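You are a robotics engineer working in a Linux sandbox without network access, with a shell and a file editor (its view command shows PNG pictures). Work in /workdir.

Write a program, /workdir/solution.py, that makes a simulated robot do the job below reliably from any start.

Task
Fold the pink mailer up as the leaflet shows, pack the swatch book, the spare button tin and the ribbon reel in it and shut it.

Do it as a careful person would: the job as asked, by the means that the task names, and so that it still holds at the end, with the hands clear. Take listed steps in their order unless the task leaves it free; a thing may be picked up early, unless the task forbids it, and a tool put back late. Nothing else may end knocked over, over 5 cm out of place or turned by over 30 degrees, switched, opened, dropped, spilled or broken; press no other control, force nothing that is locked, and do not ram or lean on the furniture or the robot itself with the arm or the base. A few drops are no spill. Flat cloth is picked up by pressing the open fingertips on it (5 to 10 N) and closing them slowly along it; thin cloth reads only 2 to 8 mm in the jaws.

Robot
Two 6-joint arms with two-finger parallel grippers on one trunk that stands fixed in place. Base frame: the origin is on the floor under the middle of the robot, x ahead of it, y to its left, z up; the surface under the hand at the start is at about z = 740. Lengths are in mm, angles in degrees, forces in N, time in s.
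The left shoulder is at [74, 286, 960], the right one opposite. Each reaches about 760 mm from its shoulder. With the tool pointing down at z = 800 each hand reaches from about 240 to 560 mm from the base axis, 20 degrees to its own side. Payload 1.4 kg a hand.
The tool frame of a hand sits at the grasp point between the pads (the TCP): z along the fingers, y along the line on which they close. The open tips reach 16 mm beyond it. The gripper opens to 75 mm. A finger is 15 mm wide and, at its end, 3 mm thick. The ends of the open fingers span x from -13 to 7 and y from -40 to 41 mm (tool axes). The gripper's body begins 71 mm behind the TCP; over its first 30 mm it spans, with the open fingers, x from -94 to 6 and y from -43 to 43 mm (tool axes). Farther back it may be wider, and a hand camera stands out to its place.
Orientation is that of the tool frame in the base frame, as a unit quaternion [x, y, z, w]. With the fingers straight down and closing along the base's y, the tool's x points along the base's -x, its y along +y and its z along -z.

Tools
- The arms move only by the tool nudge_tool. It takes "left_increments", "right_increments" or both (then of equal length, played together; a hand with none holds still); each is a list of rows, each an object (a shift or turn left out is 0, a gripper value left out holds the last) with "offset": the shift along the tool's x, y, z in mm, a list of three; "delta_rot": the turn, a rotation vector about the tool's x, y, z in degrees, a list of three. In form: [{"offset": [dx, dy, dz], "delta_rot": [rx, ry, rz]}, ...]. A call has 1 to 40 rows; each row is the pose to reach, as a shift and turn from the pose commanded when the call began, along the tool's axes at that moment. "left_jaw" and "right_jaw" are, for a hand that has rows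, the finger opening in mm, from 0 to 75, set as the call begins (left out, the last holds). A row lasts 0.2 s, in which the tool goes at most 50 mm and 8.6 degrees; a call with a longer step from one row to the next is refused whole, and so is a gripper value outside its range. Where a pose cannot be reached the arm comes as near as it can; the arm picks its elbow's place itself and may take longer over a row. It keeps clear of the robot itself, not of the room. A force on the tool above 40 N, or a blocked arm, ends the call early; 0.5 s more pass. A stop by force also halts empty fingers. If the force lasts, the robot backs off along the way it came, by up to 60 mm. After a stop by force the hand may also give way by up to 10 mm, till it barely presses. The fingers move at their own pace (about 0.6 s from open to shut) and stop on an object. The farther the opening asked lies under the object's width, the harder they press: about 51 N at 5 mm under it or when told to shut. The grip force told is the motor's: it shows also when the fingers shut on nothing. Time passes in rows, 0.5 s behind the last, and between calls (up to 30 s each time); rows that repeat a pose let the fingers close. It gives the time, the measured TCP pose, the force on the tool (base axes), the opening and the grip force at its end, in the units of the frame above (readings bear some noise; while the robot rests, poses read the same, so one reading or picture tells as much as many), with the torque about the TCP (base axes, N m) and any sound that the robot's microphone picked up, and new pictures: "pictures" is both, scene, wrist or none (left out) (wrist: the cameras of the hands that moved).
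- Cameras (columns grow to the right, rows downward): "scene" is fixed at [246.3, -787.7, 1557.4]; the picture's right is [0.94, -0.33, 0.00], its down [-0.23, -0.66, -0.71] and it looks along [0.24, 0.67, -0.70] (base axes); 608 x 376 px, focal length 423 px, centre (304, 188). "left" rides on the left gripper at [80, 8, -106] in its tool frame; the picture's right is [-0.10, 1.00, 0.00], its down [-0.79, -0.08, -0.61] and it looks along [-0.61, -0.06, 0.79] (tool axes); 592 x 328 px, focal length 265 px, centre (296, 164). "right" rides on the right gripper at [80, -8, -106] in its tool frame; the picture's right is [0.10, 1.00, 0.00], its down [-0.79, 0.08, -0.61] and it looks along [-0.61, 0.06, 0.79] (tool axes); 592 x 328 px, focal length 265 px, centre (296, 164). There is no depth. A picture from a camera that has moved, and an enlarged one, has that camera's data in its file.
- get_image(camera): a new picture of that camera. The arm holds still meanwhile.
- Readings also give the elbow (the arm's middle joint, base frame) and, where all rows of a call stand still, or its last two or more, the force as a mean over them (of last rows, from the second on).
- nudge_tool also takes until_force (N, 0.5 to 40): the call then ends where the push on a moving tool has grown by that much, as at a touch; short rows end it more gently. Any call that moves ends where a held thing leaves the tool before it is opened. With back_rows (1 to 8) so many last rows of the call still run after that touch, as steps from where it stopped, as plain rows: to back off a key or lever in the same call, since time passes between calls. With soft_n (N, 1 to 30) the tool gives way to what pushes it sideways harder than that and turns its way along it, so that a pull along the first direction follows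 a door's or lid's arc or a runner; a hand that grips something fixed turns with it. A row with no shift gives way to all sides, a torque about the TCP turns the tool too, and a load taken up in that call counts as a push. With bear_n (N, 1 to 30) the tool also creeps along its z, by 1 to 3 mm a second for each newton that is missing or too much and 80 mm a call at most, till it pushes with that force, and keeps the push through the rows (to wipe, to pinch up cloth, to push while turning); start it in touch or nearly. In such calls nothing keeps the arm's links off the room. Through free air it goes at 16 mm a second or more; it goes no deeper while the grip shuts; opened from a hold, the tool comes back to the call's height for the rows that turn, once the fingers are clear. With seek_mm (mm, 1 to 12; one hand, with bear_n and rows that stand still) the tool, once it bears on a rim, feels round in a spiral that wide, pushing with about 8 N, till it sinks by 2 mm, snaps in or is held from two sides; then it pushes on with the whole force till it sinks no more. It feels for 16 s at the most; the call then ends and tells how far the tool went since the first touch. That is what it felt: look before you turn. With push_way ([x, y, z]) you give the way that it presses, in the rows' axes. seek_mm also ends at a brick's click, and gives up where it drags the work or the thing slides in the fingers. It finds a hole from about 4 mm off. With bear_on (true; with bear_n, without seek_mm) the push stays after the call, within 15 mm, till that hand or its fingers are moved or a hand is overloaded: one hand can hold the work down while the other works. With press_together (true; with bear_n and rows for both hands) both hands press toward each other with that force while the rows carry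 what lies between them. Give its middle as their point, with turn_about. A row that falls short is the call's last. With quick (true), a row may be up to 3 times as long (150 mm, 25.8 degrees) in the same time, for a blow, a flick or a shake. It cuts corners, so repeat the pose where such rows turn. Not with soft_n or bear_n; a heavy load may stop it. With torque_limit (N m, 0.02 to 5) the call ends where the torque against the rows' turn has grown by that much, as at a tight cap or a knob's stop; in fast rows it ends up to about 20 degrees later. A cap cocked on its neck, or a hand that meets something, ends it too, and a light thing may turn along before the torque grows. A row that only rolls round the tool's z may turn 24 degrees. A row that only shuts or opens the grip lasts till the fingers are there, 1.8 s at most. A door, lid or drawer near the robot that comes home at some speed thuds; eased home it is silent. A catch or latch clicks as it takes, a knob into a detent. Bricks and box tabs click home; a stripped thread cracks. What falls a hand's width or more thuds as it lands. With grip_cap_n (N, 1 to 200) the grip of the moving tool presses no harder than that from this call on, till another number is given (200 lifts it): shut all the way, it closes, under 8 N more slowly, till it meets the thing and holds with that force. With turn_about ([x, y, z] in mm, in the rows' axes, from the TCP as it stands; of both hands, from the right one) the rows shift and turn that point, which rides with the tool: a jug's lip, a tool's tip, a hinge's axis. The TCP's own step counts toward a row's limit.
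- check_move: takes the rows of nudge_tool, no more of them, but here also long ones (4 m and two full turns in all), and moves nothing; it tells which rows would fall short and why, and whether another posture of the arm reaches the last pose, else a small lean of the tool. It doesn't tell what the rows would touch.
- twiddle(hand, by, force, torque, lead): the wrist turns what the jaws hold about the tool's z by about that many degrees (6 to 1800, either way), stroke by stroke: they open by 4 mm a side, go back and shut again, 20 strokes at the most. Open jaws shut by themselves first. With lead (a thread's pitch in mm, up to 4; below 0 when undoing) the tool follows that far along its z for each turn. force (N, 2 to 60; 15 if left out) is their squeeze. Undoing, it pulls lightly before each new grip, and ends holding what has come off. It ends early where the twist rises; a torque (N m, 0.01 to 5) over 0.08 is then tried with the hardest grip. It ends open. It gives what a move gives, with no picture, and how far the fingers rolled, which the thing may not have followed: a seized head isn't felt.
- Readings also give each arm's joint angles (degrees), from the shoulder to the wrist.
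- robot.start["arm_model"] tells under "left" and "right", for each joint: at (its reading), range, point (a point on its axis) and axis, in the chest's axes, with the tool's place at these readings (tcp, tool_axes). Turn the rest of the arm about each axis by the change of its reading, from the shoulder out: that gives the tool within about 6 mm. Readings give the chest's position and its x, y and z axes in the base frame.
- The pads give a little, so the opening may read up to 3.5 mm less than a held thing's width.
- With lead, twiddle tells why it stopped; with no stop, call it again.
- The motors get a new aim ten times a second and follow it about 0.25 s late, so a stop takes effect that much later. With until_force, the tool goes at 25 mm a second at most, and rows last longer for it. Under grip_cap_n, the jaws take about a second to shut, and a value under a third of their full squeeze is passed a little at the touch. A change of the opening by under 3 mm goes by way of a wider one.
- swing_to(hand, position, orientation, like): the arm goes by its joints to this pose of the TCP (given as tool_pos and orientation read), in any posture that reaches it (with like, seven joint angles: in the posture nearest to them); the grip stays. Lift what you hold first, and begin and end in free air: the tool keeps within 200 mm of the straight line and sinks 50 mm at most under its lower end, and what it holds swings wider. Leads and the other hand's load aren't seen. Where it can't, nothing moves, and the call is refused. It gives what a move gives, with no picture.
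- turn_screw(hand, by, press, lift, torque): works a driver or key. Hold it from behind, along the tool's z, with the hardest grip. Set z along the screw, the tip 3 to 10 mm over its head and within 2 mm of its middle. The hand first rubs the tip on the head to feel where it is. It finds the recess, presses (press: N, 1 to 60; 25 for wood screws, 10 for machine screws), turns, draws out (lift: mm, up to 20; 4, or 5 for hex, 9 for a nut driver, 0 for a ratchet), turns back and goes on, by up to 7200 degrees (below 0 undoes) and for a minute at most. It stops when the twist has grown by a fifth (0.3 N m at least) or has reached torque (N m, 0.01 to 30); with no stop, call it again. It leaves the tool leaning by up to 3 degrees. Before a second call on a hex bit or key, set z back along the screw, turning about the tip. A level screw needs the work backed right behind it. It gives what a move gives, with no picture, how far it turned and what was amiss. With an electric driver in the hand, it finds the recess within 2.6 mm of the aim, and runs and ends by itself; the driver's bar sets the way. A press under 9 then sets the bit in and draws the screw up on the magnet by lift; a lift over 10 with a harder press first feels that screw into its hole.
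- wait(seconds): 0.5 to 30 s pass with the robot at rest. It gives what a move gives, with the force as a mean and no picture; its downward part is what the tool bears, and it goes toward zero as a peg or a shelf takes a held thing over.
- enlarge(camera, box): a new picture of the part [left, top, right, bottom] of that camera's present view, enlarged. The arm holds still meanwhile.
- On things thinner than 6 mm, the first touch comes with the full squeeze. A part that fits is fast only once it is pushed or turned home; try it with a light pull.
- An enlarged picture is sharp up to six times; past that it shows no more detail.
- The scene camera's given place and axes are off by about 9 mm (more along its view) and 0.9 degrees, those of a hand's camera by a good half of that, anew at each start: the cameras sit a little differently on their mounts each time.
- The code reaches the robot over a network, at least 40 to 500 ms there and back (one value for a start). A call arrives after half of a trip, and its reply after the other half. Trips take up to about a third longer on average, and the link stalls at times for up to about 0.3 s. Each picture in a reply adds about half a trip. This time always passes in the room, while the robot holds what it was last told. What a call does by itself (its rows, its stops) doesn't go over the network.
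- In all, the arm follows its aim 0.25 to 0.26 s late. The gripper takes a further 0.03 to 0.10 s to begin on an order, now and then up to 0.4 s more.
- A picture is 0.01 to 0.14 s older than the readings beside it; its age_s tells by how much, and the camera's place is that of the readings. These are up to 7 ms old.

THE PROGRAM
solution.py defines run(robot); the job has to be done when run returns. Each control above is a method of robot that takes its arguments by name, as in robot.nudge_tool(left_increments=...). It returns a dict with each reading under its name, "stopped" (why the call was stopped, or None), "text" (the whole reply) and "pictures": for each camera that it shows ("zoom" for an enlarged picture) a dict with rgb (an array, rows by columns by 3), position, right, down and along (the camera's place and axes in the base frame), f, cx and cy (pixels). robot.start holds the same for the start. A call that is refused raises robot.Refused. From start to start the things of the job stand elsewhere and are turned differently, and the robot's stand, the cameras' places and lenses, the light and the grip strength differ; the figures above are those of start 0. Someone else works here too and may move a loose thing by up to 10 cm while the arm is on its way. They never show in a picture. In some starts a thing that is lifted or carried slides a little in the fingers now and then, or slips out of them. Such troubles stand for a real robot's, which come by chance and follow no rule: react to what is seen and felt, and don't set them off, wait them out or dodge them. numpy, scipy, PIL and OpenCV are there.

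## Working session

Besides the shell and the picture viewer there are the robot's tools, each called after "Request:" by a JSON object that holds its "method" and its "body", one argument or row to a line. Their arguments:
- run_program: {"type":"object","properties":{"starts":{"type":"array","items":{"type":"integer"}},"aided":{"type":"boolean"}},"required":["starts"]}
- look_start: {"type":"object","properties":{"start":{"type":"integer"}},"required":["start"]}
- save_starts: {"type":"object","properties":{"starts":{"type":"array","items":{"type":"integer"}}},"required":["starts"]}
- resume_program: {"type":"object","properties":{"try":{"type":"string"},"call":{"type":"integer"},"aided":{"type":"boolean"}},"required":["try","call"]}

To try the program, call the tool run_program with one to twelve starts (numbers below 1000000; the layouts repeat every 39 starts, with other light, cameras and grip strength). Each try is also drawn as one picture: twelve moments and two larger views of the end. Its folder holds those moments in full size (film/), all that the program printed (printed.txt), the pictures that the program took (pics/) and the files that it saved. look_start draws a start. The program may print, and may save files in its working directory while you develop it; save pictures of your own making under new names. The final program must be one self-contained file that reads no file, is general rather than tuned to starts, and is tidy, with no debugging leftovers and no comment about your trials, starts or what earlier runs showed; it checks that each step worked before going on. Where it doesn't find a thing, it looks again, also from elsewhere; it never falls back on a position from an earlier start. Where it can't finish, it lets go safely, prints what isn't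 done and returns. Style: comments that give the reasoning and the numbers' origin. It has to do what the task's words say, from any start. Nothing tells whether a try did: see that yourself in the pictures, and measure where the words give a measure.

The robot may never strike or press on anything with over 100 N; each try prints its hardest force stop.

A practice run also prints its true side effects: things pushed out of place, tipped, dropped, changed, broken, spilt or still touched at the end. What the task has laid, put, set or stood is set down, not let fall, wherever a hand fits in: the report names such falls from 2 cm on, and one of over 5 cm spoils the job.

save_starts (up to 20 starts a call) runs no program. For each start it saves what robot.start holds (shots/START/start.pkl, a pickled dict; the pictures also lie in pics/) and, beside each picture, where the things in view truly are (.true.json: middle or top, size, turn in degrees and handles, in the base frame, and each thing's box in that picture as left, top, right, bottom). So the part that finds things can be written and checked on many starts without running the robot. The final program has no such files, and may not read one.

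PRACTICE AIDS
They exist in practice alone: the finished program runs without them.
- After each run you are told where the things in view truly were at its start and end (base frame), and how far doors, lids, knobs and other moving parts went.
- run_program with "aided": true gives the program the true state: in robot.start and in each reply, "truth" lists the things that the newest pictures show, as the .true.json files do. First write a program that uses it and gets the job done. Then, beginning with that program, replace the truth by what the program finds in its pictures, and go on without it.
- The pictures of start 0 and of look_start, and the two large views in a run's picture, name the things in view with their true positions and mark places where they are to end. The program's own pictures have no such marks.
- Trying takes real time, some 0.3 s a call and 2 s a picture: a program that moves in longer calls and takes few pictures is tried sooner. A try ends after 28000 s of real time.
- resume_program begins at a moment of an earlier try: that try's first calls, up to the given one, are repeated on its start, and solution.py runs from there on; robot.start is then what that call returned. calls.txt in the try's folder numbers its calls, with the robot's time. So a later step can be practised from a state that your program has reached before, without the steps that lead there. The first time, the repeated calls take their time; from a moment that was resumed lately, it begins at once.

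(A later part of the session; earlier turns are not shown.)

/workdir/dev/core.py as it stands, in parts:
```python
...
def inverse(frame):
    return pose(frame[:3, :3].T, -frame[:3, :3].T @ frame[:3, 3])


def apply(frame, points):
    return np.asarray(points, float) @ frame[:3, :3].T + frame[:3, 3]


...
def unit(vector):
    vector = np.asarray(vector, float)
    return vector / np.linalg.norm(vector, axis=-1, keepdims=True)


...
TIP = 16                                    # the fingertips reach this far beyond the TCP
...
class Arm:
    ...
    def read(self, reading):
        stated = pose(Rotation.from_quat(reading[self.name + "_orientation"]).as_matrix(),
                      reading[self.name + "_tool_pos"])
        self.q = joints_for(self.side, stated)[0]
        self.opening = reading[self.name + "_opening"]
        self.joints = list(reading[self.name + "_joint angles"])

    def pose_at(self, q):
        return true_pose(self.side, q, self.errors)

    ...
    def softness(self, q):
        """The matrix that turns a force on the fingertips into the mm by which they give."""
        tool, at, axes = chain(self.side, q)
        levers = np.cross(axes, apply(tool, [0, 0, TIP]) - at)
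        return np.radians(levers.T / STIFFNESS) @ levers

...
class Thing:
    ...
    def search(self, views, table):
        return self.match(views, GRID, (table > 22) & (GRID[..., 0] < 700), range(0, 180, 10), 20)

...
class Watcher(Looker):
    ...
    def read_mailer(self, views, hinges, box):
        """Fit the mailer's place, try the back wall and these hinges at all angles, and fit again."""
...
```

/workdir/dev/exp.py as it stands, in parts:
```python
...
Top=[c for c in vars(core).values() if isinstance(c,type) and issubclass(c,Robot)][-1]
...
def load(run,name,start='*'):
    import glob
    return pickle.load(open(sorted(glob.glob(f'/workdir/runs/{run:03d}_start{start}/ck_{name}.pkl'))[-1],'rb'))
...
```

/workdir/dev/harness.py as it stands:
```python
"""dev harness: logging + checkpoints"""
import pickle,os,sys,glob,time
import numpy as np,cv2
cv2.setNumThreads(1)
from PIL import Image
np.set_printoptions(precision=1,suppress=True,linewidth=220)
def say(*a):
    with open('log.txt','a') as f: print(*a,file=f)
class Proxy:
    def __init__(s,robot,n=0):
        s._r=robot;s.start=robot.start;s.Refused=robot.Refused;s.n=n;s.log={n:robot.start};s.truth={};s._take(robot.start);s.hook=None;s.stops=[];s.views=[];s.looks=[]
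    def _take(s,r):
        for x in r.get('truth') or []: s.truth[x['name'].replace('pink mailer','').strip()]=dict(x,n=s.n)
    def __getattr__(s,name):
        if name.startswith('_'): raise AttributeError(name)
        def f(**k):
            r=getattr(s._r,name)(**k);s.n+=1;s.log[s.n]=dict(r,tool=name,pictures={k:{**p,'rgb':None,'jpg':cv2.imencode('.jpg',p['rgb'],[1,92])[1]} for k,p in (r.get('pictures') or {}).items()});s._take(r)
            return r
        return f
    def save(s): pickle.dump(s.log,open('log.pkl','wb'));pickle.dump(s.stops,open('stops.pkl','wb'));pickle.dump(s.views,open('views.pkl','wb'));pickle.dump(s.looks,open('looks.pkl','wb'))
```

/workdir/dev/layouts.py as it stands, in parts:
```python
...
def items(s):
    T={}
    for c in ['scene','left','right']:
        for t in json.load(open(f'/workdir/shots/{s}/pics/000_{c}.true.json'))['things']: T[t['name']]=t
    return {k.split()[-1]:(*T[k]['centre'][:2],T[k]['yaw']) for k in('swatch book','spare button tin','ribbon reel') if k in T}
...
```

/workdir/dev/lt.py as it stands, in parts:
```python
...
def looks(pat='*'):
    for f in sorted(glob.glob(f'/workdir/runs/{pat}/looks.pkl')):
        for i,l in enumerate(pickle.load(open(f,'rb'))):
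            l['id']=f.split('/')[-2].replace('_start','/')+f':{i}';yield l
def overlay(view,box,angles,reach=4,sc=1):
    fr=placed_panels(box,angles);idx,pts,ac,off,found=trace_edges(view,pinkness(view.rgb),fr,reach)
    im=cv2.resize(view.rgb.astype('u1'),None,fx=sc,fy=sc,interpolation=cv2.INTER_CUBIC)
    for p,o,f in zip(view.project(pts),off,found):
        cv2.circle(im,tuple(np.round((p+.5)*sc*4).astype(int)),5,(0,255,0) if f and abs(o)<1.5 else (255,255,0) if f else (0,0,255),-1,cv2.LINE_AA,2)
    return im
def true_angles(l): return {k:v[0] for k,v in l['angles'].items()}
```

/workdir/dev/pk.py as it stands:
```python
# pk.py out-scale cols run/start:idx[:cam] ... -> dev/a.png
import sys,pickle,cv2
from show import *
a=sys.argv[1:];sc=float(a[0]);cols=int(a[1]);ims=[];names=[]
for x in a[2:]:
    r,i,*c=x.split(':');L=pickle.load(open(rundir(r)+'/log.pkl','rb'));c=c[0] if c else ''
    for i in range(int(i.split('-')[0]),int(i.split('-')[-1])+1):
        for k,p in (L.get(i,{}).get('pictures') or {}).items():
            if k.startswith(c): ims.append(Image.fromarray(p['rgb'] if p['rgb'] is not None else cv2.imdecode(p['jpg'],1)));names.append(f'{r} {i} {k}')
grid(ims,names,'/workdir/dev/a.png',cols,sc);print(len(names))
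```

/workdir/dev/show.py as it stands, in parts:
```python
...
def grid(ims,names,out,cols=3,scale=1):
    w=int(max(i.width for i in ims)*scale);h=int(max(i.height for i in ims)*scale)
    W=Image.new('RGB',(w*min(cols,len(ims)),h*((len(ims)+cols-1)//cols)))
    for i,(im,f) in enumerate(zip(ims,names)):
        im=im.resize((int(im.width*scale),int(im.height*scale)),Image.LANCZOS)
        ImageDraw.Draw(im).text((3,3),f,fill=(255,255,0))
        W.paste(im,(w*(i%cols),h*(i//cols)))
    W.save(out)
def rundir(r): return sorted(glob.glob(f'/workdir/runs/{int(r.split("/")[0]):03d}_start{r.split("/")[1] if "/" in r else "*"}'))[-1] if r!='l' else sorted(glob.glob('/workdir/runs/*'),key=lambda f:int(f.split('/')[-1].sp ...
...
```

```bash
cd /workdir/dev; python3 - <<'E'
import pickle
from show import *
from exp import *
L=pickle.load(open(rundir(f'72/14')+'/log.pkl','rb'))
for i in list(range(119,124))+list(range(134,148)):
    r=L[i]
    if 'right_tool_pos' in r: print(i,r['time_s'],r['right_tool_pos'],r['right_wrist_force'],r['right_wrist_torque'],r['right_joint angles'],r['right_elbow'],(r['stopped'] or '')[:70],r.get('heard'))
print([ (x['name'],x['centre']) for x in L[141]['truth'] if 'mailer ' not in x['name']])
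E
grep -h "passed its limit" ../runs/072_start14/log.txt | cut -c1-150 | head -5; sed -n 136,137p ../runs/072_start14/calls.txt | cut -c1-1500; python3 pk.py 1 2 72/14:132-133
```

```text
119 262.9 [438.3, -149.9, 798.9] [-2.1, -0.5, -0.3] [0.0, 0.02, 0.02] [21.6, 43.5, 0.0, 85.8, 45.5, 88.9, -3.7] [248.2, -226.0, 1151.1]  None
120 264.1 [437.6, -150.6, 763.1] [0.7, 0.0, 1.4] [-0.01, 0.04, 0.04] [21.7, 47.4, 0.0, 88.0, 39.7, 89.2, -3.7] [259.0, -221.0, 1138.8]  None
121 269.5 [458.2, -76.5, 774.3] [-0.5, 0.5, -0.9] [0.04, 0.0, -0.03] [28.8, 57.6, 0.0, 65.7, 52.0, 89.3, 2.9] [273.0, -182.9, 1102.1]  None
122 270.5 [459.0, -76.4, 794.7] [-0.7, -0.4, -0.2] [0.03, -0.03, 0.02] [28.7, 56.4, 0.0, 63.2, 56.0, 89.3, 2.9] [270.0, -185.2, 1106.0]  None
123 274.9 [343.3, -300.4, 988.9] [0.8, 0.3, -0.5] [0.0, 0.0, -0.01] [-7.0, -3.1, 0.0, 105.4, 67.9, 65.1, -65.3] [65.9, -301.0, 1224.0]  None
134 304.7 [363.1, -178.5, 809.4] [0.3, 0.0, -0.2] [0.0, 0.02, 0.04] [10.6, 9.1, 0.0, 154.2, -19.2, 82.9, 80.3] [121.1, -289.1, 1220.9]  None
135 305.9 [364.2, -177.5, 774.7] [-0.3, -0.3, 0.8] [-0.02, 0.06, 0.02] [10.8, 20.3, 0.0, 155.5, -32.0, 83.1, 80.4] [169.0, -279.0, 1207.9]  None
136 308.4 [366.2, -176.8, 770.4] [0.1, -0.2, 1.6] [-0.04, 0.04, 0.03] [10.8, 21.3, 0.0, 153.6, -29.3, 82.9, 80.4] [174.0, -277.9, 1205.8] stopped in row 9 (right hand): the force on the tool passed its limit  None
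137 309.4 [364.0, -177.4, 769.3] [-0.3, 0.0, 0.7] [0.01, -0.02, 0.0] [10.8, 21.3, 0.0, 153.9, -29.3, 83.0, 80.5] [174.0, -277.9, 1205.8]  None
138 310.4 [363.8, -177.9, 769.6] [0.8, 0.4, 0.0] [0.01, 0.04, 0.01] [10.7, 21.2, 0.0, 153.8, -29.0, 82.9, 80.4] [173.1, -279.1, 1206.0]  None
139 311.8 [328.1, -191.8, 831.2] [0.8, 0.9, -0.5] [0.0, 0.0, -0.03] [8.8, -4.7, 0.0, 158.3, -7.0, 82.0, 78.5] [58.1, -300.1, 1223.0]  None
140 319.6 [343.7, -302.0, 986.9] [-0.5, 0.3, 0.1] [-0.02, -0.04, 0.02] [-7.6, -2.7, 0.0, 105.5, 67.7, 64.5, -66.0] [67.9, -300.9, 1224.1]  None
143 328.4 [363.6, -178.3, 809.1] [0.7, 0.4, 1.1] [-0.01, 0.01, 0.02] [10.8, 9.3, 0.0, 154.5, -19.8, 83.2, 80.6] [121.0, -287.9, 1221.1]  None
144 329.6 [364.0, -177.5, 777.2] [-0.3, 0.2, 2.6] [0.01, 0.01, 0.01] [10.9, 19.5, 0.0, 155.7, -31.7, 83.2, 80.7] [166.1, -280.0, 1209.1]  None
145 332.0 [364.3, -177.7, 770.4] [-0.1, -0.4, 0.7] [0.03, 0.01, 0.0] [10.4, 21.4, 0.0, 154.0, -29.9, 82.2, 80.4] [174.1, -278.9, 1205.8] stopped in row 8 (right hand): the force on the tool passed its limit  None
146 332.9 [364.2, -177.8, 770.3] [-0.1, -0.7, 0.7] [0.01, 0.02, 0.0] [10.4, 21.4, 0.0, 154.0, -29.9, 82.3, 80.4] [174.1, -278.9, 1205.8]  None
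147 333.9 [364.2, -178.0, 770.9] [-0.2, 0.0, -0.3] [-0.01, 0.03, 0.01] [10.3, 21.2, 0.0, 154.0, -29.7, 82.2, 80.4] [174.1, -278.9, 1205.8]  None
[('pink mailer', [347.0, 20.0, 742.0]), ('swatch book', [314.0, 511.0, 748.0]), ('spare button tin', [329.0, -442.0, 748.0]), ('ribbon reel', [329.0, -524.0, 748.0])]
136 308.4 s nudge_tool
137 309.4 s swing_to
2
```

View /workdir/runs/072_start14/film.png

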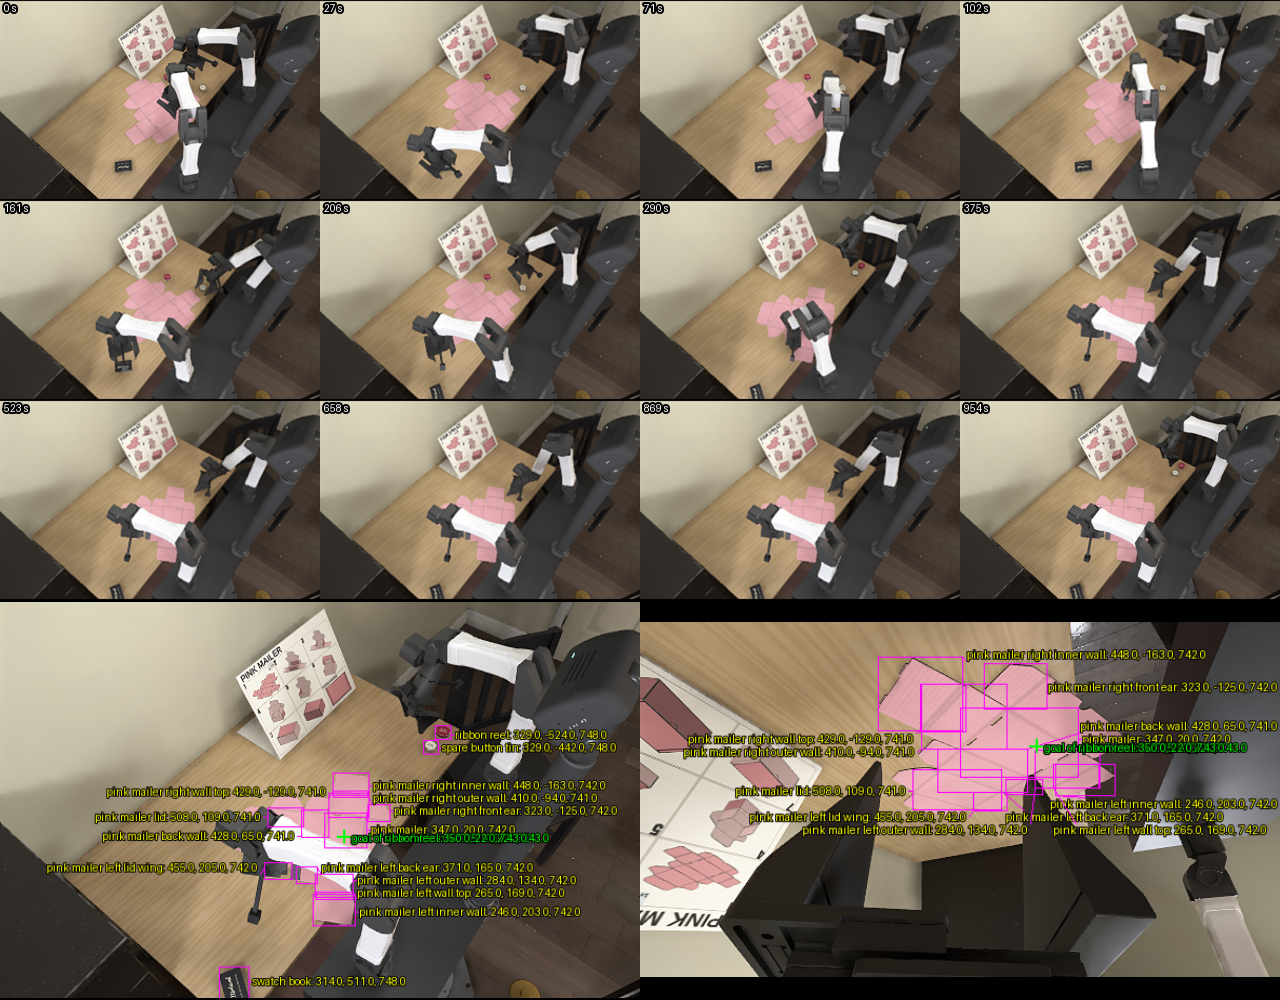

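```bash
cd /workdir/dev; cat > t5.py <<'E'
import pickle,glob,re
from exp import *
for d in sorted(glob.glob('../runs/06[789]_*')+glob.glob('../runs/072_*')):
    try: n0,B,_=pickle.load(open(d+'/ck_start.pkl','rb'))
    except Exception as e: continue
    S=pickle.load(open(d+'/stops.pkl','rb'))
    m=re.search(r'CKPT A (\d+)',open(d+'/log.txt').read());n1=int(m.group(1)) if m else n0+45
    S=[s for s in S if n0<s[0]<=n1]
    out=[]
    for a,b in zip(S,S[1:]):
        arm=B.left if a[1]>0 else B.right
        t=apply(arm.pose_at(a[2]),[0,0,TIP]);u=apply(arm.pose_at(b[2]),[0,0,TIP])
        if a[1]==b[1] and abs(t[2]-750)<1:
            way=unit((u-t)*[1,1,0]);dg=[]
            if np.linalg.norm(u-t)<15: way=np.array([.87,.49,0])
            for q in (a[2],b[2]):
                C=arm.softness(q)[2];dg.append(round(C@way/C[2],2))
            out.append(f"{dg[0]},{dg[1]} l{np.degrees(np.arccos(-arm.pose_at(a[2])[2,2])):.0f} {'STOP' if b[0]-a[0]>2 else ''}")
    print(d[8:],' | '.join(out))
E
python3 t5.py
```

```text
067_start11 
067_start13 0.23,0.43 l0  | 1.39,0.72 l12  | -0.63,-0.73 l22  | -0.01,0.07 l0 
067_start16 0.46,0.39 l0 
067_start18 0.55,0.59 l0  | 1.16,0.31 l12 STOP
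067_start2 0.28,0.27 l0  | -0.36,-0.11 l12  | -0.55,-0.67 l0 
067_start25 -0.47,-0.36 l0  | 0.44,0.34 l0  | -0.29,0.07 l0  | -0.27,-0.02 l0  | -0.33,-0.12 l0  | 0.19,0.34 l12  | 0.08,0.1 l22 
067_start3 -0.18,0.09 l0  | 0.05,0.11 l0  | -0.37,-0.34 l12 
067_start9 1.25,0.73 l12  | 0.7,0.45 l0  | -0.44,-0.33 l12  | -0.38,-0.29 l0  | -0.47,-0.5 l0 
068_start11 -0.6,-0.31 l0  | 0.03,0.13 l0  | 0.08,0.13 l4  | -0.48,-0.4 l12 
068_start16 0.33,0.27 l6 
068_start18 0.01,0.27 l3  | -0.64,-0.8 l12 
068_start2 0.29,0.26 l0  | -0.35,-0.13 l12  | -0.54,-0.66 l0 
068_start22 -0.08,0.04 l0  | -0.24,0.05 l0  | -0.43,-0.34 l22  | -0.01,0.13 l0  | -0.75,-0.78 l22 
068_start25 -0.48,-0.37 l0  | 0.45,0.34 l0  | -0.24,0.15 l0  | -0.4,-0.23 l0  | 0.08,0.17 l30  | -0.26,-0.22 l0 
068_start26 -0.28,-0.18 l0  | 1.24,0.63 l9  | 0.32,0.29 l0  | -0.62,-0.76 l12 
068_start3 -0.18,0.09 l0  | -0.63,-0.81 l15  | 0.09,0.14 l0  | -0.48,-0.42 l12  | 0.53,0.43 l0 
068_start32 
068_start36 0.27,0.27 l0  | -0.54,-0.55 l0  | 1.21,0.71 l7  | -0.46,-0.38 l12  | -0.27,-0.24 l0 
068_start7 -0.65,-0.85 l12  | -0.34,-0.2 l12  | -0.73,-0.76 l12  | -0.38,-0.36 l12 
068_start9 1.25,0.73 l12  | -0.26,-0.16 l12  | 0.97,0.69 l12  | -0.29,-0.19 l12  | -0.31,-0.22 l0 
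072_start1 0.32,0.29 l26  | -0.09,-0.03 l22  | 0.87,0.54 l7  | -0.27,-0.21 l0  | -0.52,-0.49 l12 
072_start12 -0.48,-0.24 l0  | 0.82,0.65 l9  | -0.53,-0.49 l12  | -0.58,-0.59 l12  | -0.2,-0.12 l22 
072_start14 0.39,0.39 l0  | -0.54,-0.64 l0  | 1.15,1.22 l32 STOP | 1.15,1.2 l32 STOP | 1.15,1.21 l32 STOP
072_start17 -0.33,-0.1 l0  | -0.49,-0.4 l12  | -0.1,-0.03 l0 
072_start19 -0.31,-0.25 l0  | -0.3,-0.25 l0  | -0.39,-0.19 l12  | -0.45,-0.49 l0 
072_start21 -0.46,-0.81 l5  | 0.54,0.37 l4  | 0.76,0.61 l8  | -0.21,-0.05 l0  | -0.71,-0.89 l12 
072_start28 0.13,0.19 l0  | -0.53,-0.23 l0  | 0.86,0.57 l20  | 0.17,0.2 l0  | -0.52,-0.55 l22 
072_start32 -0.61,-0.9 l12  | -0.04,0.07 l0 
072_start35 -0.24,-0.01 l12  | 0.26,0.37 l12  | -0.16,-0.1 l0  | -0.27,-0.26 l0  | -0.23,-0.18 l0 
072_start38 0.01,0.05 l9  | -0.67,-0.87 l25  | -0.03,0.21 l22  | 0.48,0.39 l14  | 0.05,0.07 l0  | 0.09,0.1 l0  | -0.16,0.02 l0  | -0.47,-0.4 l12 
072_start5 0.19,0.22 l22  | -0.73,-0.8 l12 
072_start8 -0.21,-0.17 l0  | -0.74,-0.81 l12  | -0.23,-0.19 l0 
```

```bash
cd /workdir/dev; sed -n '/CKPT flaps/,$p' ../runs/072_start32/log.txt | cut -c1-150 | grep -v LOOK| head -42; sed -n '/CKPT flaps/,$p' ../runs/072_start17/log.txt | grep SEE;  sed -n '/CKPT flaps/,$p' ../runs/072_start8/log.txt | grep SEE; sed -n '/CKPT flaps/,$p' ../runs/072_start5/log.txt | grep SEE
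```

```text
CKPT flaps 521
[522] r 100,-11,109 off 0,-1,-1 F 0.2,0.0,0.4 o0 
[523] r 92,-5,83 off 1,-0,1 F -0.0,0.5,-0.5 o0 
[524] r 94,-7,75 off 3,-1,1 F -0.4,0.7,-11.8 o0 
[525] l -30,76,249 off 2,-1,-0 F -0.1,0.0,0.5 o44 
[526] l -25,74,230 off 0,2,-1 F -0.1,-0.0,0.5 o44 
[527] l -12,35,157 off -12,3,-2 F 1.7,0.1,-4.1 o44 
   SEE 528: box 361 -41 741 -50.0 0 lid=14 RbackE=91 tuck=118
[529] l -10,-21,109 off -10,6,-2 F 1.7,0.2,-1.4 o44 
   SEE 530: box 361 -41 741 -50.0 0 lid=51 tuck=122
[531] l -9,-25,92 off -9,7,-3 F 1.8,0.3,-1.7 o44 
[532] l -8,-42,82 off -8,8,3 F 1.7,-1.3,-5.6 o43 
   SEE 533: box 361 -41 741 -50.0 0 front=83 lid=78 tuck=97
[534] l -17,-60,124 off 0,4,-3 F -0.6,-0.8,0.5 o44 
[535] r 93,-8,79 off 2,-1,-3 F -0.1,-0.1,0.2 o0 
[536] r 92,-7,132 off 2,-0,-2 F -0.1,0.2,-0.3 o0 
[537] r 92,-7,132 off 2,0,-2 F -0.0,0.2,-0.1 o0 
[538] r 257,-248,186 off -1,2,-2 F -0.2,-0.0,0.6 o0 
[539] l -195,110,227 off -2,-2,-2 F -0.5,-0.0,1.6 o75 
   SEE 542: box 361 -41 741 -50.0 0 back=91 lid=65 tuck=101
[543] l -22,-29,136 off -2,1,1 F 0.1,0.1,-0.4 o0 
   SEE 544: box 361 -41 741 -50.0 0
[545] l -9,-32,96 off -4,3,1 F 0.7,-0.1,-0.5 o0 
[546] l -15,-36,71 off -4,-2,1 F 1.0,0.7,-12.8 o0 
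   SEE 547: box 361 -41 741 -50.0 0 lid=91 tuck=88
[548] l -11,-34,77 off 0,0,-1 F -0.2,0.1,0.3 o0 
[549] l -12,-35,138 off -1,-1,-3 F -0.3,-0.0,0.7 o0 
[550] l -192,114,228 off 0,1,-0 F 0.1,-0.3,-0.2 o75 
   SEE 553: box 361 -41 741 -50.0 0
[554] l -20,-29,136 off 0,1,1 F -0.0,0.0,0.0 o0 
   SEE 555: box 361 -41 741 -50.0 0
[556] l -11,-33,93 off -6,2,-2 F -0.0,-0.1,0.9 o0 
[557] l -18,-35,71 off -7,-0,1 F 1.5,0.6,-13.0 o0 
   SEE 558: box 361 -41 741 -50.0 0
[559] l -14,-34,76 off -3,0,-3 F 0.0,-0.0,0.3 o0 
[560] l -12,-33,137 off -1,1,-4 F -0.6,-0.3,1.5 o0 
[561] l -192,109,229 off 1,-2,0 F -0.6,0.4,1.3 o75 
   SEE 564: box 361 -41 741 -50.0 0
[565] l -17,-29,134 off 3,1,-1 F -0.2,0.1,0.5 o0 
   SEE 566: box 361 -41 741 -50.0 0
[567] l -10,-34,92 off -5,1,-3 F 0.4,0.0,0.6 o0 
[568] l -20,-36,71 off -8,-1,1 F 1.8,0.8,-13.3 o0 
   SEE 531: box 355 -37 741 -50.0 0 lid=14 tuck=116
   SEE 533: box 355 -37 741 -50.0 0 lid=54 tuck=120
   SEE 536: box 355 -37 741 -50.0 0 front=85 lid=77 tuck=98
   SEE 545: box 355 -37 741 -50.0 0 back=91 lid=67 tuck=102
   SEE 547: box 355 -37 741 -50.0 0 front=84
   SEE 550: box 355 -37 741 -50.0 0 lid=91 tuck=88
   SEE 556: box 355 -37 741 -50.0 0
   SEE 558: box 355 -37 741 -50.0 0
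   SEE 561: box 355 -37 741 -50.0 0
   SEE 567: box 355 -37 741 -50.0 0
   SEE 569: box 355 -37 741 -50.0 0
   SEE 572: box 355 -37 741 -50.0 0
   SEE 578: box 355 -37 741 -50.0 0
   SEE 580: box 355 -37 741 -50.0 0
   SEE 583: box 355 -37 741 -50.0 0
   SEE 589: box 355 -37 741 -50.0 0
   SEE 590: box 355 -37 741 -50.0 0
   SEE 552: box 360 -41 741 -50.0 0 back=85 lid=12 tuck=119
   SEE 554: box 360 -41 741 -50.0 0 lid=52 tuck=122
   SEE 557: box 360 -41 741 -50.0 0 front=83 lid=79 tuck=97
   SEE 566: box 360 -41 741 -50.0 0 back=91 lid=64 tuck=101
   SEE 568: box 360 -41 741 -50.0 0
   SEE 571: box 360 -40 741 -50.0 0 lid=91 tuck=88
   SEE 577: box 360 -40 741 -50.0 0
   SEE 579: box 360 -40 741 -50.0 0
   SEE 582: box 361 -40 741 -50.0 0
   SEE 588: box 361 -40 741 -50.0 0
   SEE 590: box 361 -40 741 -50.0 0
   SEE 593: box 361 -40 741 -50.0 0
   SEE 599: box 361 -40 741 -50.0 0
   SEE 601: box 361 -40 741 -50.0 0
   SEE 604: box 361 -40 741 -50.0 0
   SEE 610: box 361 -40 741 -50.0 0
   SEE 611: box 361 -40 741 -50.0 0
   SEE 523: box 363 -46 741 -51.0 0 lid=13 tuck=117 RbackE=91
   SEE 525: box 363 -46 741 -51.0 0 lid=49 tuck=124
   SEE 528: box 363 -46 741 -51.0 0 lid=84 tuck=95 front=90
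   SEE 537: box 363 -46 741 -51.0 0 back=91
   SEE 539: box 363 -46 741 -51.0 0
   SEE 542: box 363 -46 742 -51.0 0 lid=91 tuck=88 front=89
   SEE 548: box 363 -46 741 -51.0 0
```

```bash
cd /workdir/dev; sed -n '/CKPT back/,$p' ../runs/072_start19/log.txt | cut -c1-150 | sed -n '18,75p'; for s in 1 5 8 12 17 21 28 32 35 38; do echo $s $(sed -n '/CKPT back/,/CKPT front/p' ../runs/072_start$s/log.txt | tail -9 | grep -A1 "F [-0-9.]*,[0-9.]*,-[0-9.]* o0" | grep -B1 "front=1[3-9]" | tr '\n' ' ' | cut -c1-170) $(sed -n '/CKPT back/,/CKPT front/p' ../runs/072_start$s/log.txt | tail -3 | grep SEE | cut -c30-); done
```

```text
[205] r -65,-227,228 off -1,-0,-1 F 0.0,-0.1,0.3 o75 
   SEE 208: box 408 98 741 -5.0 0 front=49 back=68
   LOOK right [400.  100.8  -4.4] prior off [ 4.2 -2.5] err [ 1.4 19.4] 0.0 met 394 0.54 {'front': (43, 49)}
[209] l -58,22,109 off -3,2,-1 F -0.3,0.2,1.3 o0 
[210] l -56,30,10 off -1,0,0 F -0.2,-0.0,0.4 o0 
[211] l -61,32,2 off 6,-3,3 F 0.2,-0.3,-18.8 o0 
[212] r -32,-152,48 off -2,-1,2 F 0.2,0.7,-0.1 o0 
[213] r -32,-61,54 off -2,-5,-2 F 0.1,4.1,-0.7 o0 
   SEE 214: box 408 99 749 -5.0 8 Louter=2 front=104 back=67
[215] r -30,-37,33 off -0,-18,-8 F 0.1,8.7,-4.6 o0 
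[216] r -32,-27,16 off 1,-17,-4 F 0.2,12.6,-15.5 o0 
   SEE 217: box 410 102 741 -2.0 0 LfrontE=-74 Louter=0 front=160 RfrontE=-74
[218] r -32,-124,85 off -2,-1,-3 F -0.2,0.0,-0.0 o0 
[219] r -66,-226,229 off -0,-1,-0 F 0.0,0.0,0.0 o75 
   SEE 222: box 410 103 742 -2.0 0 LfrontE=-36 front=89
   LOOK right [402.1 105.6  -1.9] prior off [ 0.3 14.5] err [ 0.4 -0.5] -0.1 met 425 0.55 {'front': (90, 89)}
CKPT front 222
[223] r -56,-510,190 off -1,-3,2 F 0.4,0.7,1.7 o75 
[224] l -65,53,6 off 1,-0,-2 F -0.2,0.1,0.8 o0 
[225] l -69,55,87 off -3,2,-2 F -0.2,0.0,1.2 o0 
[226] l -49,-56,97 off -1,1,2 F 0.7,-0.1,-1.1 o45 
[227] l -49,-56,51 off -1,1,1 F 0.2,0.1,-0.3 o45 
[228] l -48,-55,51 off -0,1,1 F 0.3,-0.2,-0.8 o2 
[229] l -45,-59,51 off 3,-3,0 F -1.1,0.7,1.4 o2 
[230] l -43,-57,52 off 5,-0,1 F -2.1,-0.1,2.6 o2 
[231] l -46,-55,52 off 2,1,1 F -0.7,-0.3,0.5 o2 
[232] l -48,-54,52 off 0,2,1 F -0.6,-0.5,0.5 o2 
[233] l -47,-54,52 off 1,2,1 F -0.6,-0.4,0.3 o2 
[234] l -49,-56,50 off 3,6,2 F -0.2,-0.2,-11.5 o2 
[235] r 220,-55,231 off 0,3,3 F -0.4,0.4,-1.4 o75 
   SEE 238: box 389 -4 742 -90.0 0 RfrontE=-36 back=69
   LOOK right [380.9  -0.8 -89.5] prior off [-0.8 -2.8] err [-0.5 -0.4] 0.3 met 506 0.64 {}
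CKPT C 238
[239] r 168,89,26 off -2,1,2 F 1.1,-0.7,0.2 o0 
[240] r 129,93,21 off 4,3,1 F -1.3,0.1,-0.6 o0 
[241] r 90,20,22 off -1,-4,0 F -2.5,1.0,-0.9 o0 
[242] r 200,-1,68 off 0,-1,-2 F 0.1,0.1,0.1 o0 
[243] r 136,45,28 off 0,-1,-2 F 1.6,-1.8,2.5 o0 
[244] r 53,70,30 off 4,6,2 F -1.1,1.2,-1.3 o0 
   SEE 245: box 389 -4 741 -90.0 0 back=45 RbackE=172
[246] r 164,8,58 off -1,-2,-2 F 0.3,-0.2,0.4 o0 
[247] r 220,-63,231 off 1,1,2 F -0.9,0.8,-2.5 o75 
   SEE 250: box 389 -4 742 -90.0 0 back=63 RbackE=91
   LOOK right [380.9  -0.7 -89.5] prior off [-0.5 -0.4] err [-0.6 -1. ] 0.5 met 558 0.68 {'back ear R': (93, 91)}
[251] r 126,-80,41 off -1,2,-1 F 0.5,-0.0,1.4 o0 
[252] r 55,-52,40 off -1,-13,-2 F 0.1,-0.0,0.3 o0 
   SEE 253: box 389 -4 742 -90.0 0
[254] r 160,-30,88 off 0,0,-2 F -0.2,-0.1,-0.4 o0 
[255] r 219,-64,228 off 1,-0,-1 F -0.1,-0.2,0.1 o75 
   SEE 258: box 389 -4 742 -90.0 0
   LOOK right [380.9  -0.7 -89.5] prior off [-0.6 -1. ] err [-0.1 -0.9] 0.3 met 571 0.69 {'front ear R': (-1, -36)}
[259] r 127,-82,41 off 1,0,-1 F 0.3,0.2,1.4 o0 
[260] r 56,-52,40 off 0,-12,-2 F 0.2,-0.4,0.2 o0 
   SEE 261: box 389 -4 742 -90.0 0
[262] r 160,-33,87 off -0,-3,-3 F 0.4,0.1,1.6 o0 
[263] r 218,-66,226 off -1,-2,-2 F 0.4,-0.5,2.0 o75 
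   SEE 266: box 389 -4 742 -90.0 0
   LOOK right [380.8  -1.  -89.6] prior off [-0.3 -0.9] err [-0.1  0.2] 0.3 met 584 0.71 {'front ear R': (-1, -36)}
1 [222] r -30,-9,28 off 2,1,6 F 0.0,5.7,-13.3 o0 SEE 223: box 393 66 741 -4.0 0 LfrontE=-38 front=150 RfrontE=-38 .0 0 LfrontE=-18 front=83
5 [201] r -32,-12,27 off 1,-1,6 F 0.5,7.2,-13.3 o0 SEE 202: box 408 98 741 -5.0 0 LfrontE=-34 front=149 RfrontE=-34 .0 0 LfrontE=-15 front=84
8 [208] r -32,-11,27 off 0,-2,6 F 0.6,6.7,-12.7 o0 SEE 209: box 408 102 741 1.0 0 LfrontE=-28 front=148 RfrontE=-28 .0 0 LfrontE=-11 front=83
12 [222] r -34,-9,27 off -1,-1,5 F 0.5,5.7,-13.1 o0 SEE 223: box 406 109 741 11.0 0 RfrontE=-25 LfrontE=-25 front=146 1.0 0 LfrontE=-10 front=81
17 [209] r -31,-11,28 off 2,-1,6 F 0.3,6.7,-13.1 o0 SEE 210: box 401 106 741 -4.0 0 RfrontE=-36 LfrontE=-36 front=150 4.0 0 LfrontE=-17 front=84 LbackE=-9 RbackE=-9
21 [212] r -31,-12,28 off 1,-3,6 F 0.3,8.0,-14.2 o0 SEE 213: box 403 16 741 -4.0 0 front=149 LfrontE=-36 RfrontE=-36 .0 0 front=83 LfrontE=-18 RfrontE=-18
28 [222] r -32,-11,29 off -1,-2,6 F 0.1,7.1,-14.3 o0 SEE 223: box 404 -33 741 -4.0 0 LfrontE=-29 RfrontE=-29 front=148 4.0 0 LfrontE=-11 front=82
32 [190] r -32,-11,28 off -1,-2,6 F 0.3,6.1,-13.3 o0 SEE 191: box 406 115 741 12.0 0 LfrontE=-24 front=146 RfrontE=-24 2.0 0 LfrontE=-9 front=82
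35 [223] r -29,-9,29 off 4,1,7 F 0.5,6.8,-12.9 o0 SEE 224: box 407 107 741 -4.0 0 LfrontE=-30 RfrontE=-30 front=148 4.0 0 LfrontE=-12 front=84 RbackE=-9
38 [246] r -30,-10,28 off 2,-0,7 F 0.2,6.5,-12.9 o0 SEE 247: box 396 110 741 -4.0 0 front=149 RfrontE=-34 LfrontE=-34 4.0 0 front=85 LfrontE=-15
```

```bash
cd /workdir/dev; cat lt.py t3.py lk.py; python3 - <<'E'
import re,glob
for f in sorted(glob.glob('../runs/072_*/log.txt')):
    k=0
    for l in open(f):
        if 'LOOK' in l:
            e=[float(x) for x in re.search(r'err \[(.*?)\]',l).group(1).split()];a=float(re.search(r'err \[.*?\] (\S+)',l).group(1))
            h=re.search(r": \((-?\d+), (-?\d+)\)",l);dh=abs(int(h.group(1))-int(h.group(2))) if h else 0
            if max(map(abs,e))>3.9 and 'lid' not in l or abs(a)>1.5 or dh>5: print(f[13:20],k,l.strip())
            k+=1
E
```

```text
"""offline test of look(): lt.py [filter] ; prints errors"""
import sys,pickle,glob,time
from exp import *
def looks(pat='*'):
    for f in sorted(glob.glob(f'/workdir/runs/{pat}/looks.pkl')):
        for i,l in enumerate(pickle.load(open(f,'rb'))):
            l['id']=f.split('/')[-2].replace('_start','/')+f':{i}';yield l
def overlay(view,box,angles,reach=4,sc=1):
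    fr=placed_panels(box,angles);idx,pts,ac,off,found=trace_edges(view,pinkness(view.rgb),fr,reach)
    im=cv2.resize(view.rgb.astype('u1'),None,fx=sc,fy=sc,interpolation=cv2.INTER_CUBIC)
    for p,o,f in zip(view.project(pts),off,found):
        cv2.circle(im,tuple(np.round((p+.5)*sc*4).astype(int)),5,(0,255,0) if f and abs(o)<1.5 else (255,255,0) if f else (0,0,255),-1,cv2.LINE_AA,2)
    return im
def true_angles(l): return {k:v[0] for k,v in l['angles'].items()}
from lt import *
import multiprocessing as mp
def margin():
    t,s=scan_hinge.scores;k=s.argmax();o=np.where(abs(t-t[k])>12,s,-99);return f'[{s[k]:.0f} vs {o.max():.0f}@{t[o.argmax()]:.0f}]'
def one(l):
    B=Top.__new__(Top);B.box,B.angles=l['prior'][0],dict(l['prior'][1]);A=true_angles(l)
    for k in l['hinges']: B.angles[k]={'back':57 if B.angles[k]<60 else 84,'front':50 if B.angles[k]<60 else 85,'tuck':48,'lid':80}.get(k,20 if k[:3]=='out' else 92)
    B.locked={e for e in 'RL' if B.angles.get('top '+e,0)>70}
    for e in B.locked: B.angles.update({'back ear '+e:90,'front ear '+e:90})
    if B.locked and B.angles['back']<83: B.angles['back']=84
    V=pickle.loads(l['views']);t=time.process_time();h=l['hinges']
    F=B.read_mailer(V,h,B.box);e=apply(inverse(l['box']),F.box[:3,3])[:2];y=rotvec(inverse(l['box'])@F.box)[2]
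    bad={k:(round(F.angles[k]),round(A.get(k,0))) for k in HINGES if abs(F.angles[k]-A.get(k,0))>5 and F.doubt[k]<2.5 and k not in h}
    return (l['id'],l['arm'][0],h,e,y,F.met.sum(),F.share,[(F.angles[k],A[k],F.doubt[k],CARRIED[k][F.index][F.met].sum(),CARRIED[k][F.index].sum(),margin()) for k in h],bad,time.process_time()-t,apply(inverse(l['box']),B.box[:3,3])[:2],F.angles['back']-A.get('back',0))
if __name__=='__main__':
    R=[]
    with mp.Pool(2) as p:
        for pat in sys.argv[1:]: R+=p.map(one,list(looks(pat)),1)
    pickle.dump(R,open('lt.pkl','wb'))
    for r in R:
        if len(sys.argv)<3 or np.hypot(*r[3])>2.5 or abs(r[4])>1 or r[6]<.6 or any(abs(a[0]-a[1])>4 for a in r[7]) or abs(r[11])>3:
            print(r[0],r[1],*r[2],'e',r[3],f'{r[4]:.1f} met {r[5]} {r[6]:.2f}',*[f'{a[0]:.0f}/{a[1]:.0f} ±{a[2]:.1f} {a[3]}/{a[4]} {a[5]}' for a in r[7]],r[8] or '',f'b{r[11]:.0f} pr',r[10])
    E=np.array([[*r[3],r[4]] for r in R]);print(len(R),'rms',np.sqrt((E**2).mean(0)),'mean',E.mean(0),'t',np.mean([r[9] for r in R]))
    import collections
    G=collections.defaultdict(list)
    for r in R: G[(r[1],*r[2],r[0].split(':')[1] if r[0][:3]=='068' else '')].append([*r[3],r[4],r[6],r[7][0][0]-r[7][0][1] if r[7] else 0,*(map(float,re.findall(r'-?\d+',r[7][0][5])[:2]) if r[7] else (0,0))])
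    for k,v in G.items():
        v=np.array(v)
        if len(v)>2: print(k,len(v),'mean',v.mean(0),'sd',v.std(0)[:5],'minscore',v[:,5].min(),'minmargin',(v[:,5]-v[:,6]).min())
# lk.py scale cols run/start idx... -> dev/a.png of looks
import sys,pickle
from exp import *
from show import grid,rundir
from PIL import Image
a=sys.argv[1:];sc=float(a[0]);cols=int(a[1]);L=pickle.load(open(rundir(a[2])+'/looks.pkl','rb'));which=int(a[3]);ims=[];names=[]
for i in (map(int,a[4:]) if a[4:] else range(len(L))):
    l=L[i];V=pickle.loads(l['views']);ims.append(Image.fromarray(V[which].rgb.astype('u1')));names.append(f"{i} {l['arm']} {l['hinges']}")
grid(ims,names,'/workdir/dev/a.png',cols,sc)
tart12/ 2 LOOK right [401.3 113.9  11.4] prior off [ 1.9 -4.4] err [ 0.8 -5.3] 0.1 met 501 0.64 {'front': (48, 50)}
tart19/ 2 LOOK right [400.  100.8  -4.4] prior off [ 4.2 -2.5] err [ 1.4 19.4] 0.0 met 394 0.54 {'front': (43, 49)}
tart19/ 6 LOOK right [380.9  -0.7 -89.5] prior off [-0.6 -1. ] err [-0.1 -0.9] 0.3 met 571 0.69 {'front ear R': (-1, -36)}
tart19/ 7 LOOK right [380.8  -1.  -89.6] prior off [-0.3 -0.9] err [-0.1  0.2] 0.3 met 584 0.71 {'front ear R': (-1, -36)}
tart19/ 8 LOOK right [380.8  -1.  -89.6] prior off [-0.1  0.2] err [ 0.2 -0.7] 0.4 met 584 0.70 {'front ear R': (-2, -36)}
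tart32/ 6 LOOK right [382.2   3.3 -88.9] prior off [-3.4 -1.8] err [-4.  -1.8] -0.2 met 611 0.85 {'front ear R': (93, 92)}
tart5/l 2 LOOK right [402.5 101.4  -4.4] prior off [ 1.8 -3.3] err [0.5 1. ] 0.1 met 445 0.62 {'front': (56, 50)}
tart5/l 22 LOOK left [358.  -41.8 -50.7] prior off [-1.3 -0.5] err [-5.4  3.6] -0.3 met 367 0.63 {'tuck': (44, None)}
```

```bash
cd /workdir/dev; cat > t6.py <<'E'
from lt import *
from show import grid
from PIL import Image
ids=sys.argv[1:];ims=[];names=[]
for pat in sorted({i.split(':')[0] for i in ids}):
  for l in looks(pat.replace('/','_start')):
    if l['id'] in ids:
        B=Top.__new__(Top);B.box,B.angles=l['prior'][0],dict(l['prior'][1]);B.locked=l.get('locked',set());V=pickle.loads(l['views'])
        F=B.read_mailer(V,l['hinges'],B.box)
        print(l['id'],B.angles,apply(inverse(l['box']),F.box[:3,3])[:2],F.met.sum(),F.share,{k:round(v) for k,v in F.angles.items()},{k:round(v) for k,v in true_angles(l).items() if abs(v)>1},l['tilt'])
        for k,v in enumerate(V):
            v.camera=F.cameras[k];ims.append(Image.fromarray(overlay(v,F.box,F.angles)));names.append(l['id'])
grid(ims,names,'a.png',2,1)
E
python3 t6.py 072/19:2 072/12:2 072/5:22
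```

```text
072/12:2 {'back': np.float64(85.92280989565343), 'front': 50} [ 0.8 -5.3] 501 0.6406649616368286 {'back': 66, 'front': 48, 'lid': 3, 'tuck': 1, 'back ear R': -14, 'front ear R': 5, 'outer R': 1, 'top R': -2, 'inner R': -2, 'wing R': -2, 'back ear L': 1, 'front ear L': 1, 'outer L': 2, 'top L': -1, 'inner L': -1, 'wing L': 0} {'back ear L': -10, 'back': 68, 'front': 50, 'lid': -1, 'back ear R': -10} 0
072/19:2 {'back': np.float64(85.68804043848299), 'front': 50} [ 0.7 21.3] 337 0.47198879551820727 {'back': 77, 'front': 45, 'lid': -3, 'tuck': -2, 'back ear R': 0, 'front ear R': 0, 'outer R': -1, 'top R': 2, 'inner R': 2, 'wing R': 1, 'back ear L': 13, 'front ear L': -2, 'outer L': -4, 'top L': 1, 'inner L': 1, 'wing L': 0} {'front': 49, 'back ear L': -9, 'back': 68, 'back ear R': -9, 'lid': -1} 0
072/5:22 {'back': np.float64(85.30038512455572), 'front': 90, 'back ear R': 90, 'front ear R': 90, 'back ear L': 90, 'front ear L': 90, 'outer L': 90, 'top L': 81, 'inner L': 99, 'outer R': 90, 'top R': 81, 'inner R': 99, 'wing R': np.float64(93.7486600559827), 'wing L': np.float64(91.22005193274438), 'tuck': 48} [-5.4  3.6] 367 0.6273504273504273 {'back': 85, 'front': 90, 'back ear R': 90, 'front ear R': 90, 'back ear L': 90, 'front ear L': 90, 'outer L': 90, 'top L': 81, 'inner L': 99, 'outer R': 90, 'top R': 81, 'inner R': 99, 'wing R': 92, 'wing L': 93, 'tuck': 44, 'lid': 0} {'back ear L': 90, 'wing L': 92, 'top L': 80, 'outer L': 90, 'inner L': 99, 'back': 83, 'front ear L': 90, 'tuck': 47, 'front': 91, 'back ear R': 90, 'wing R': 93, 'front ear R': 90, 'outer R': 90, 'top R': 80, 'inner R': 99} 2
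```

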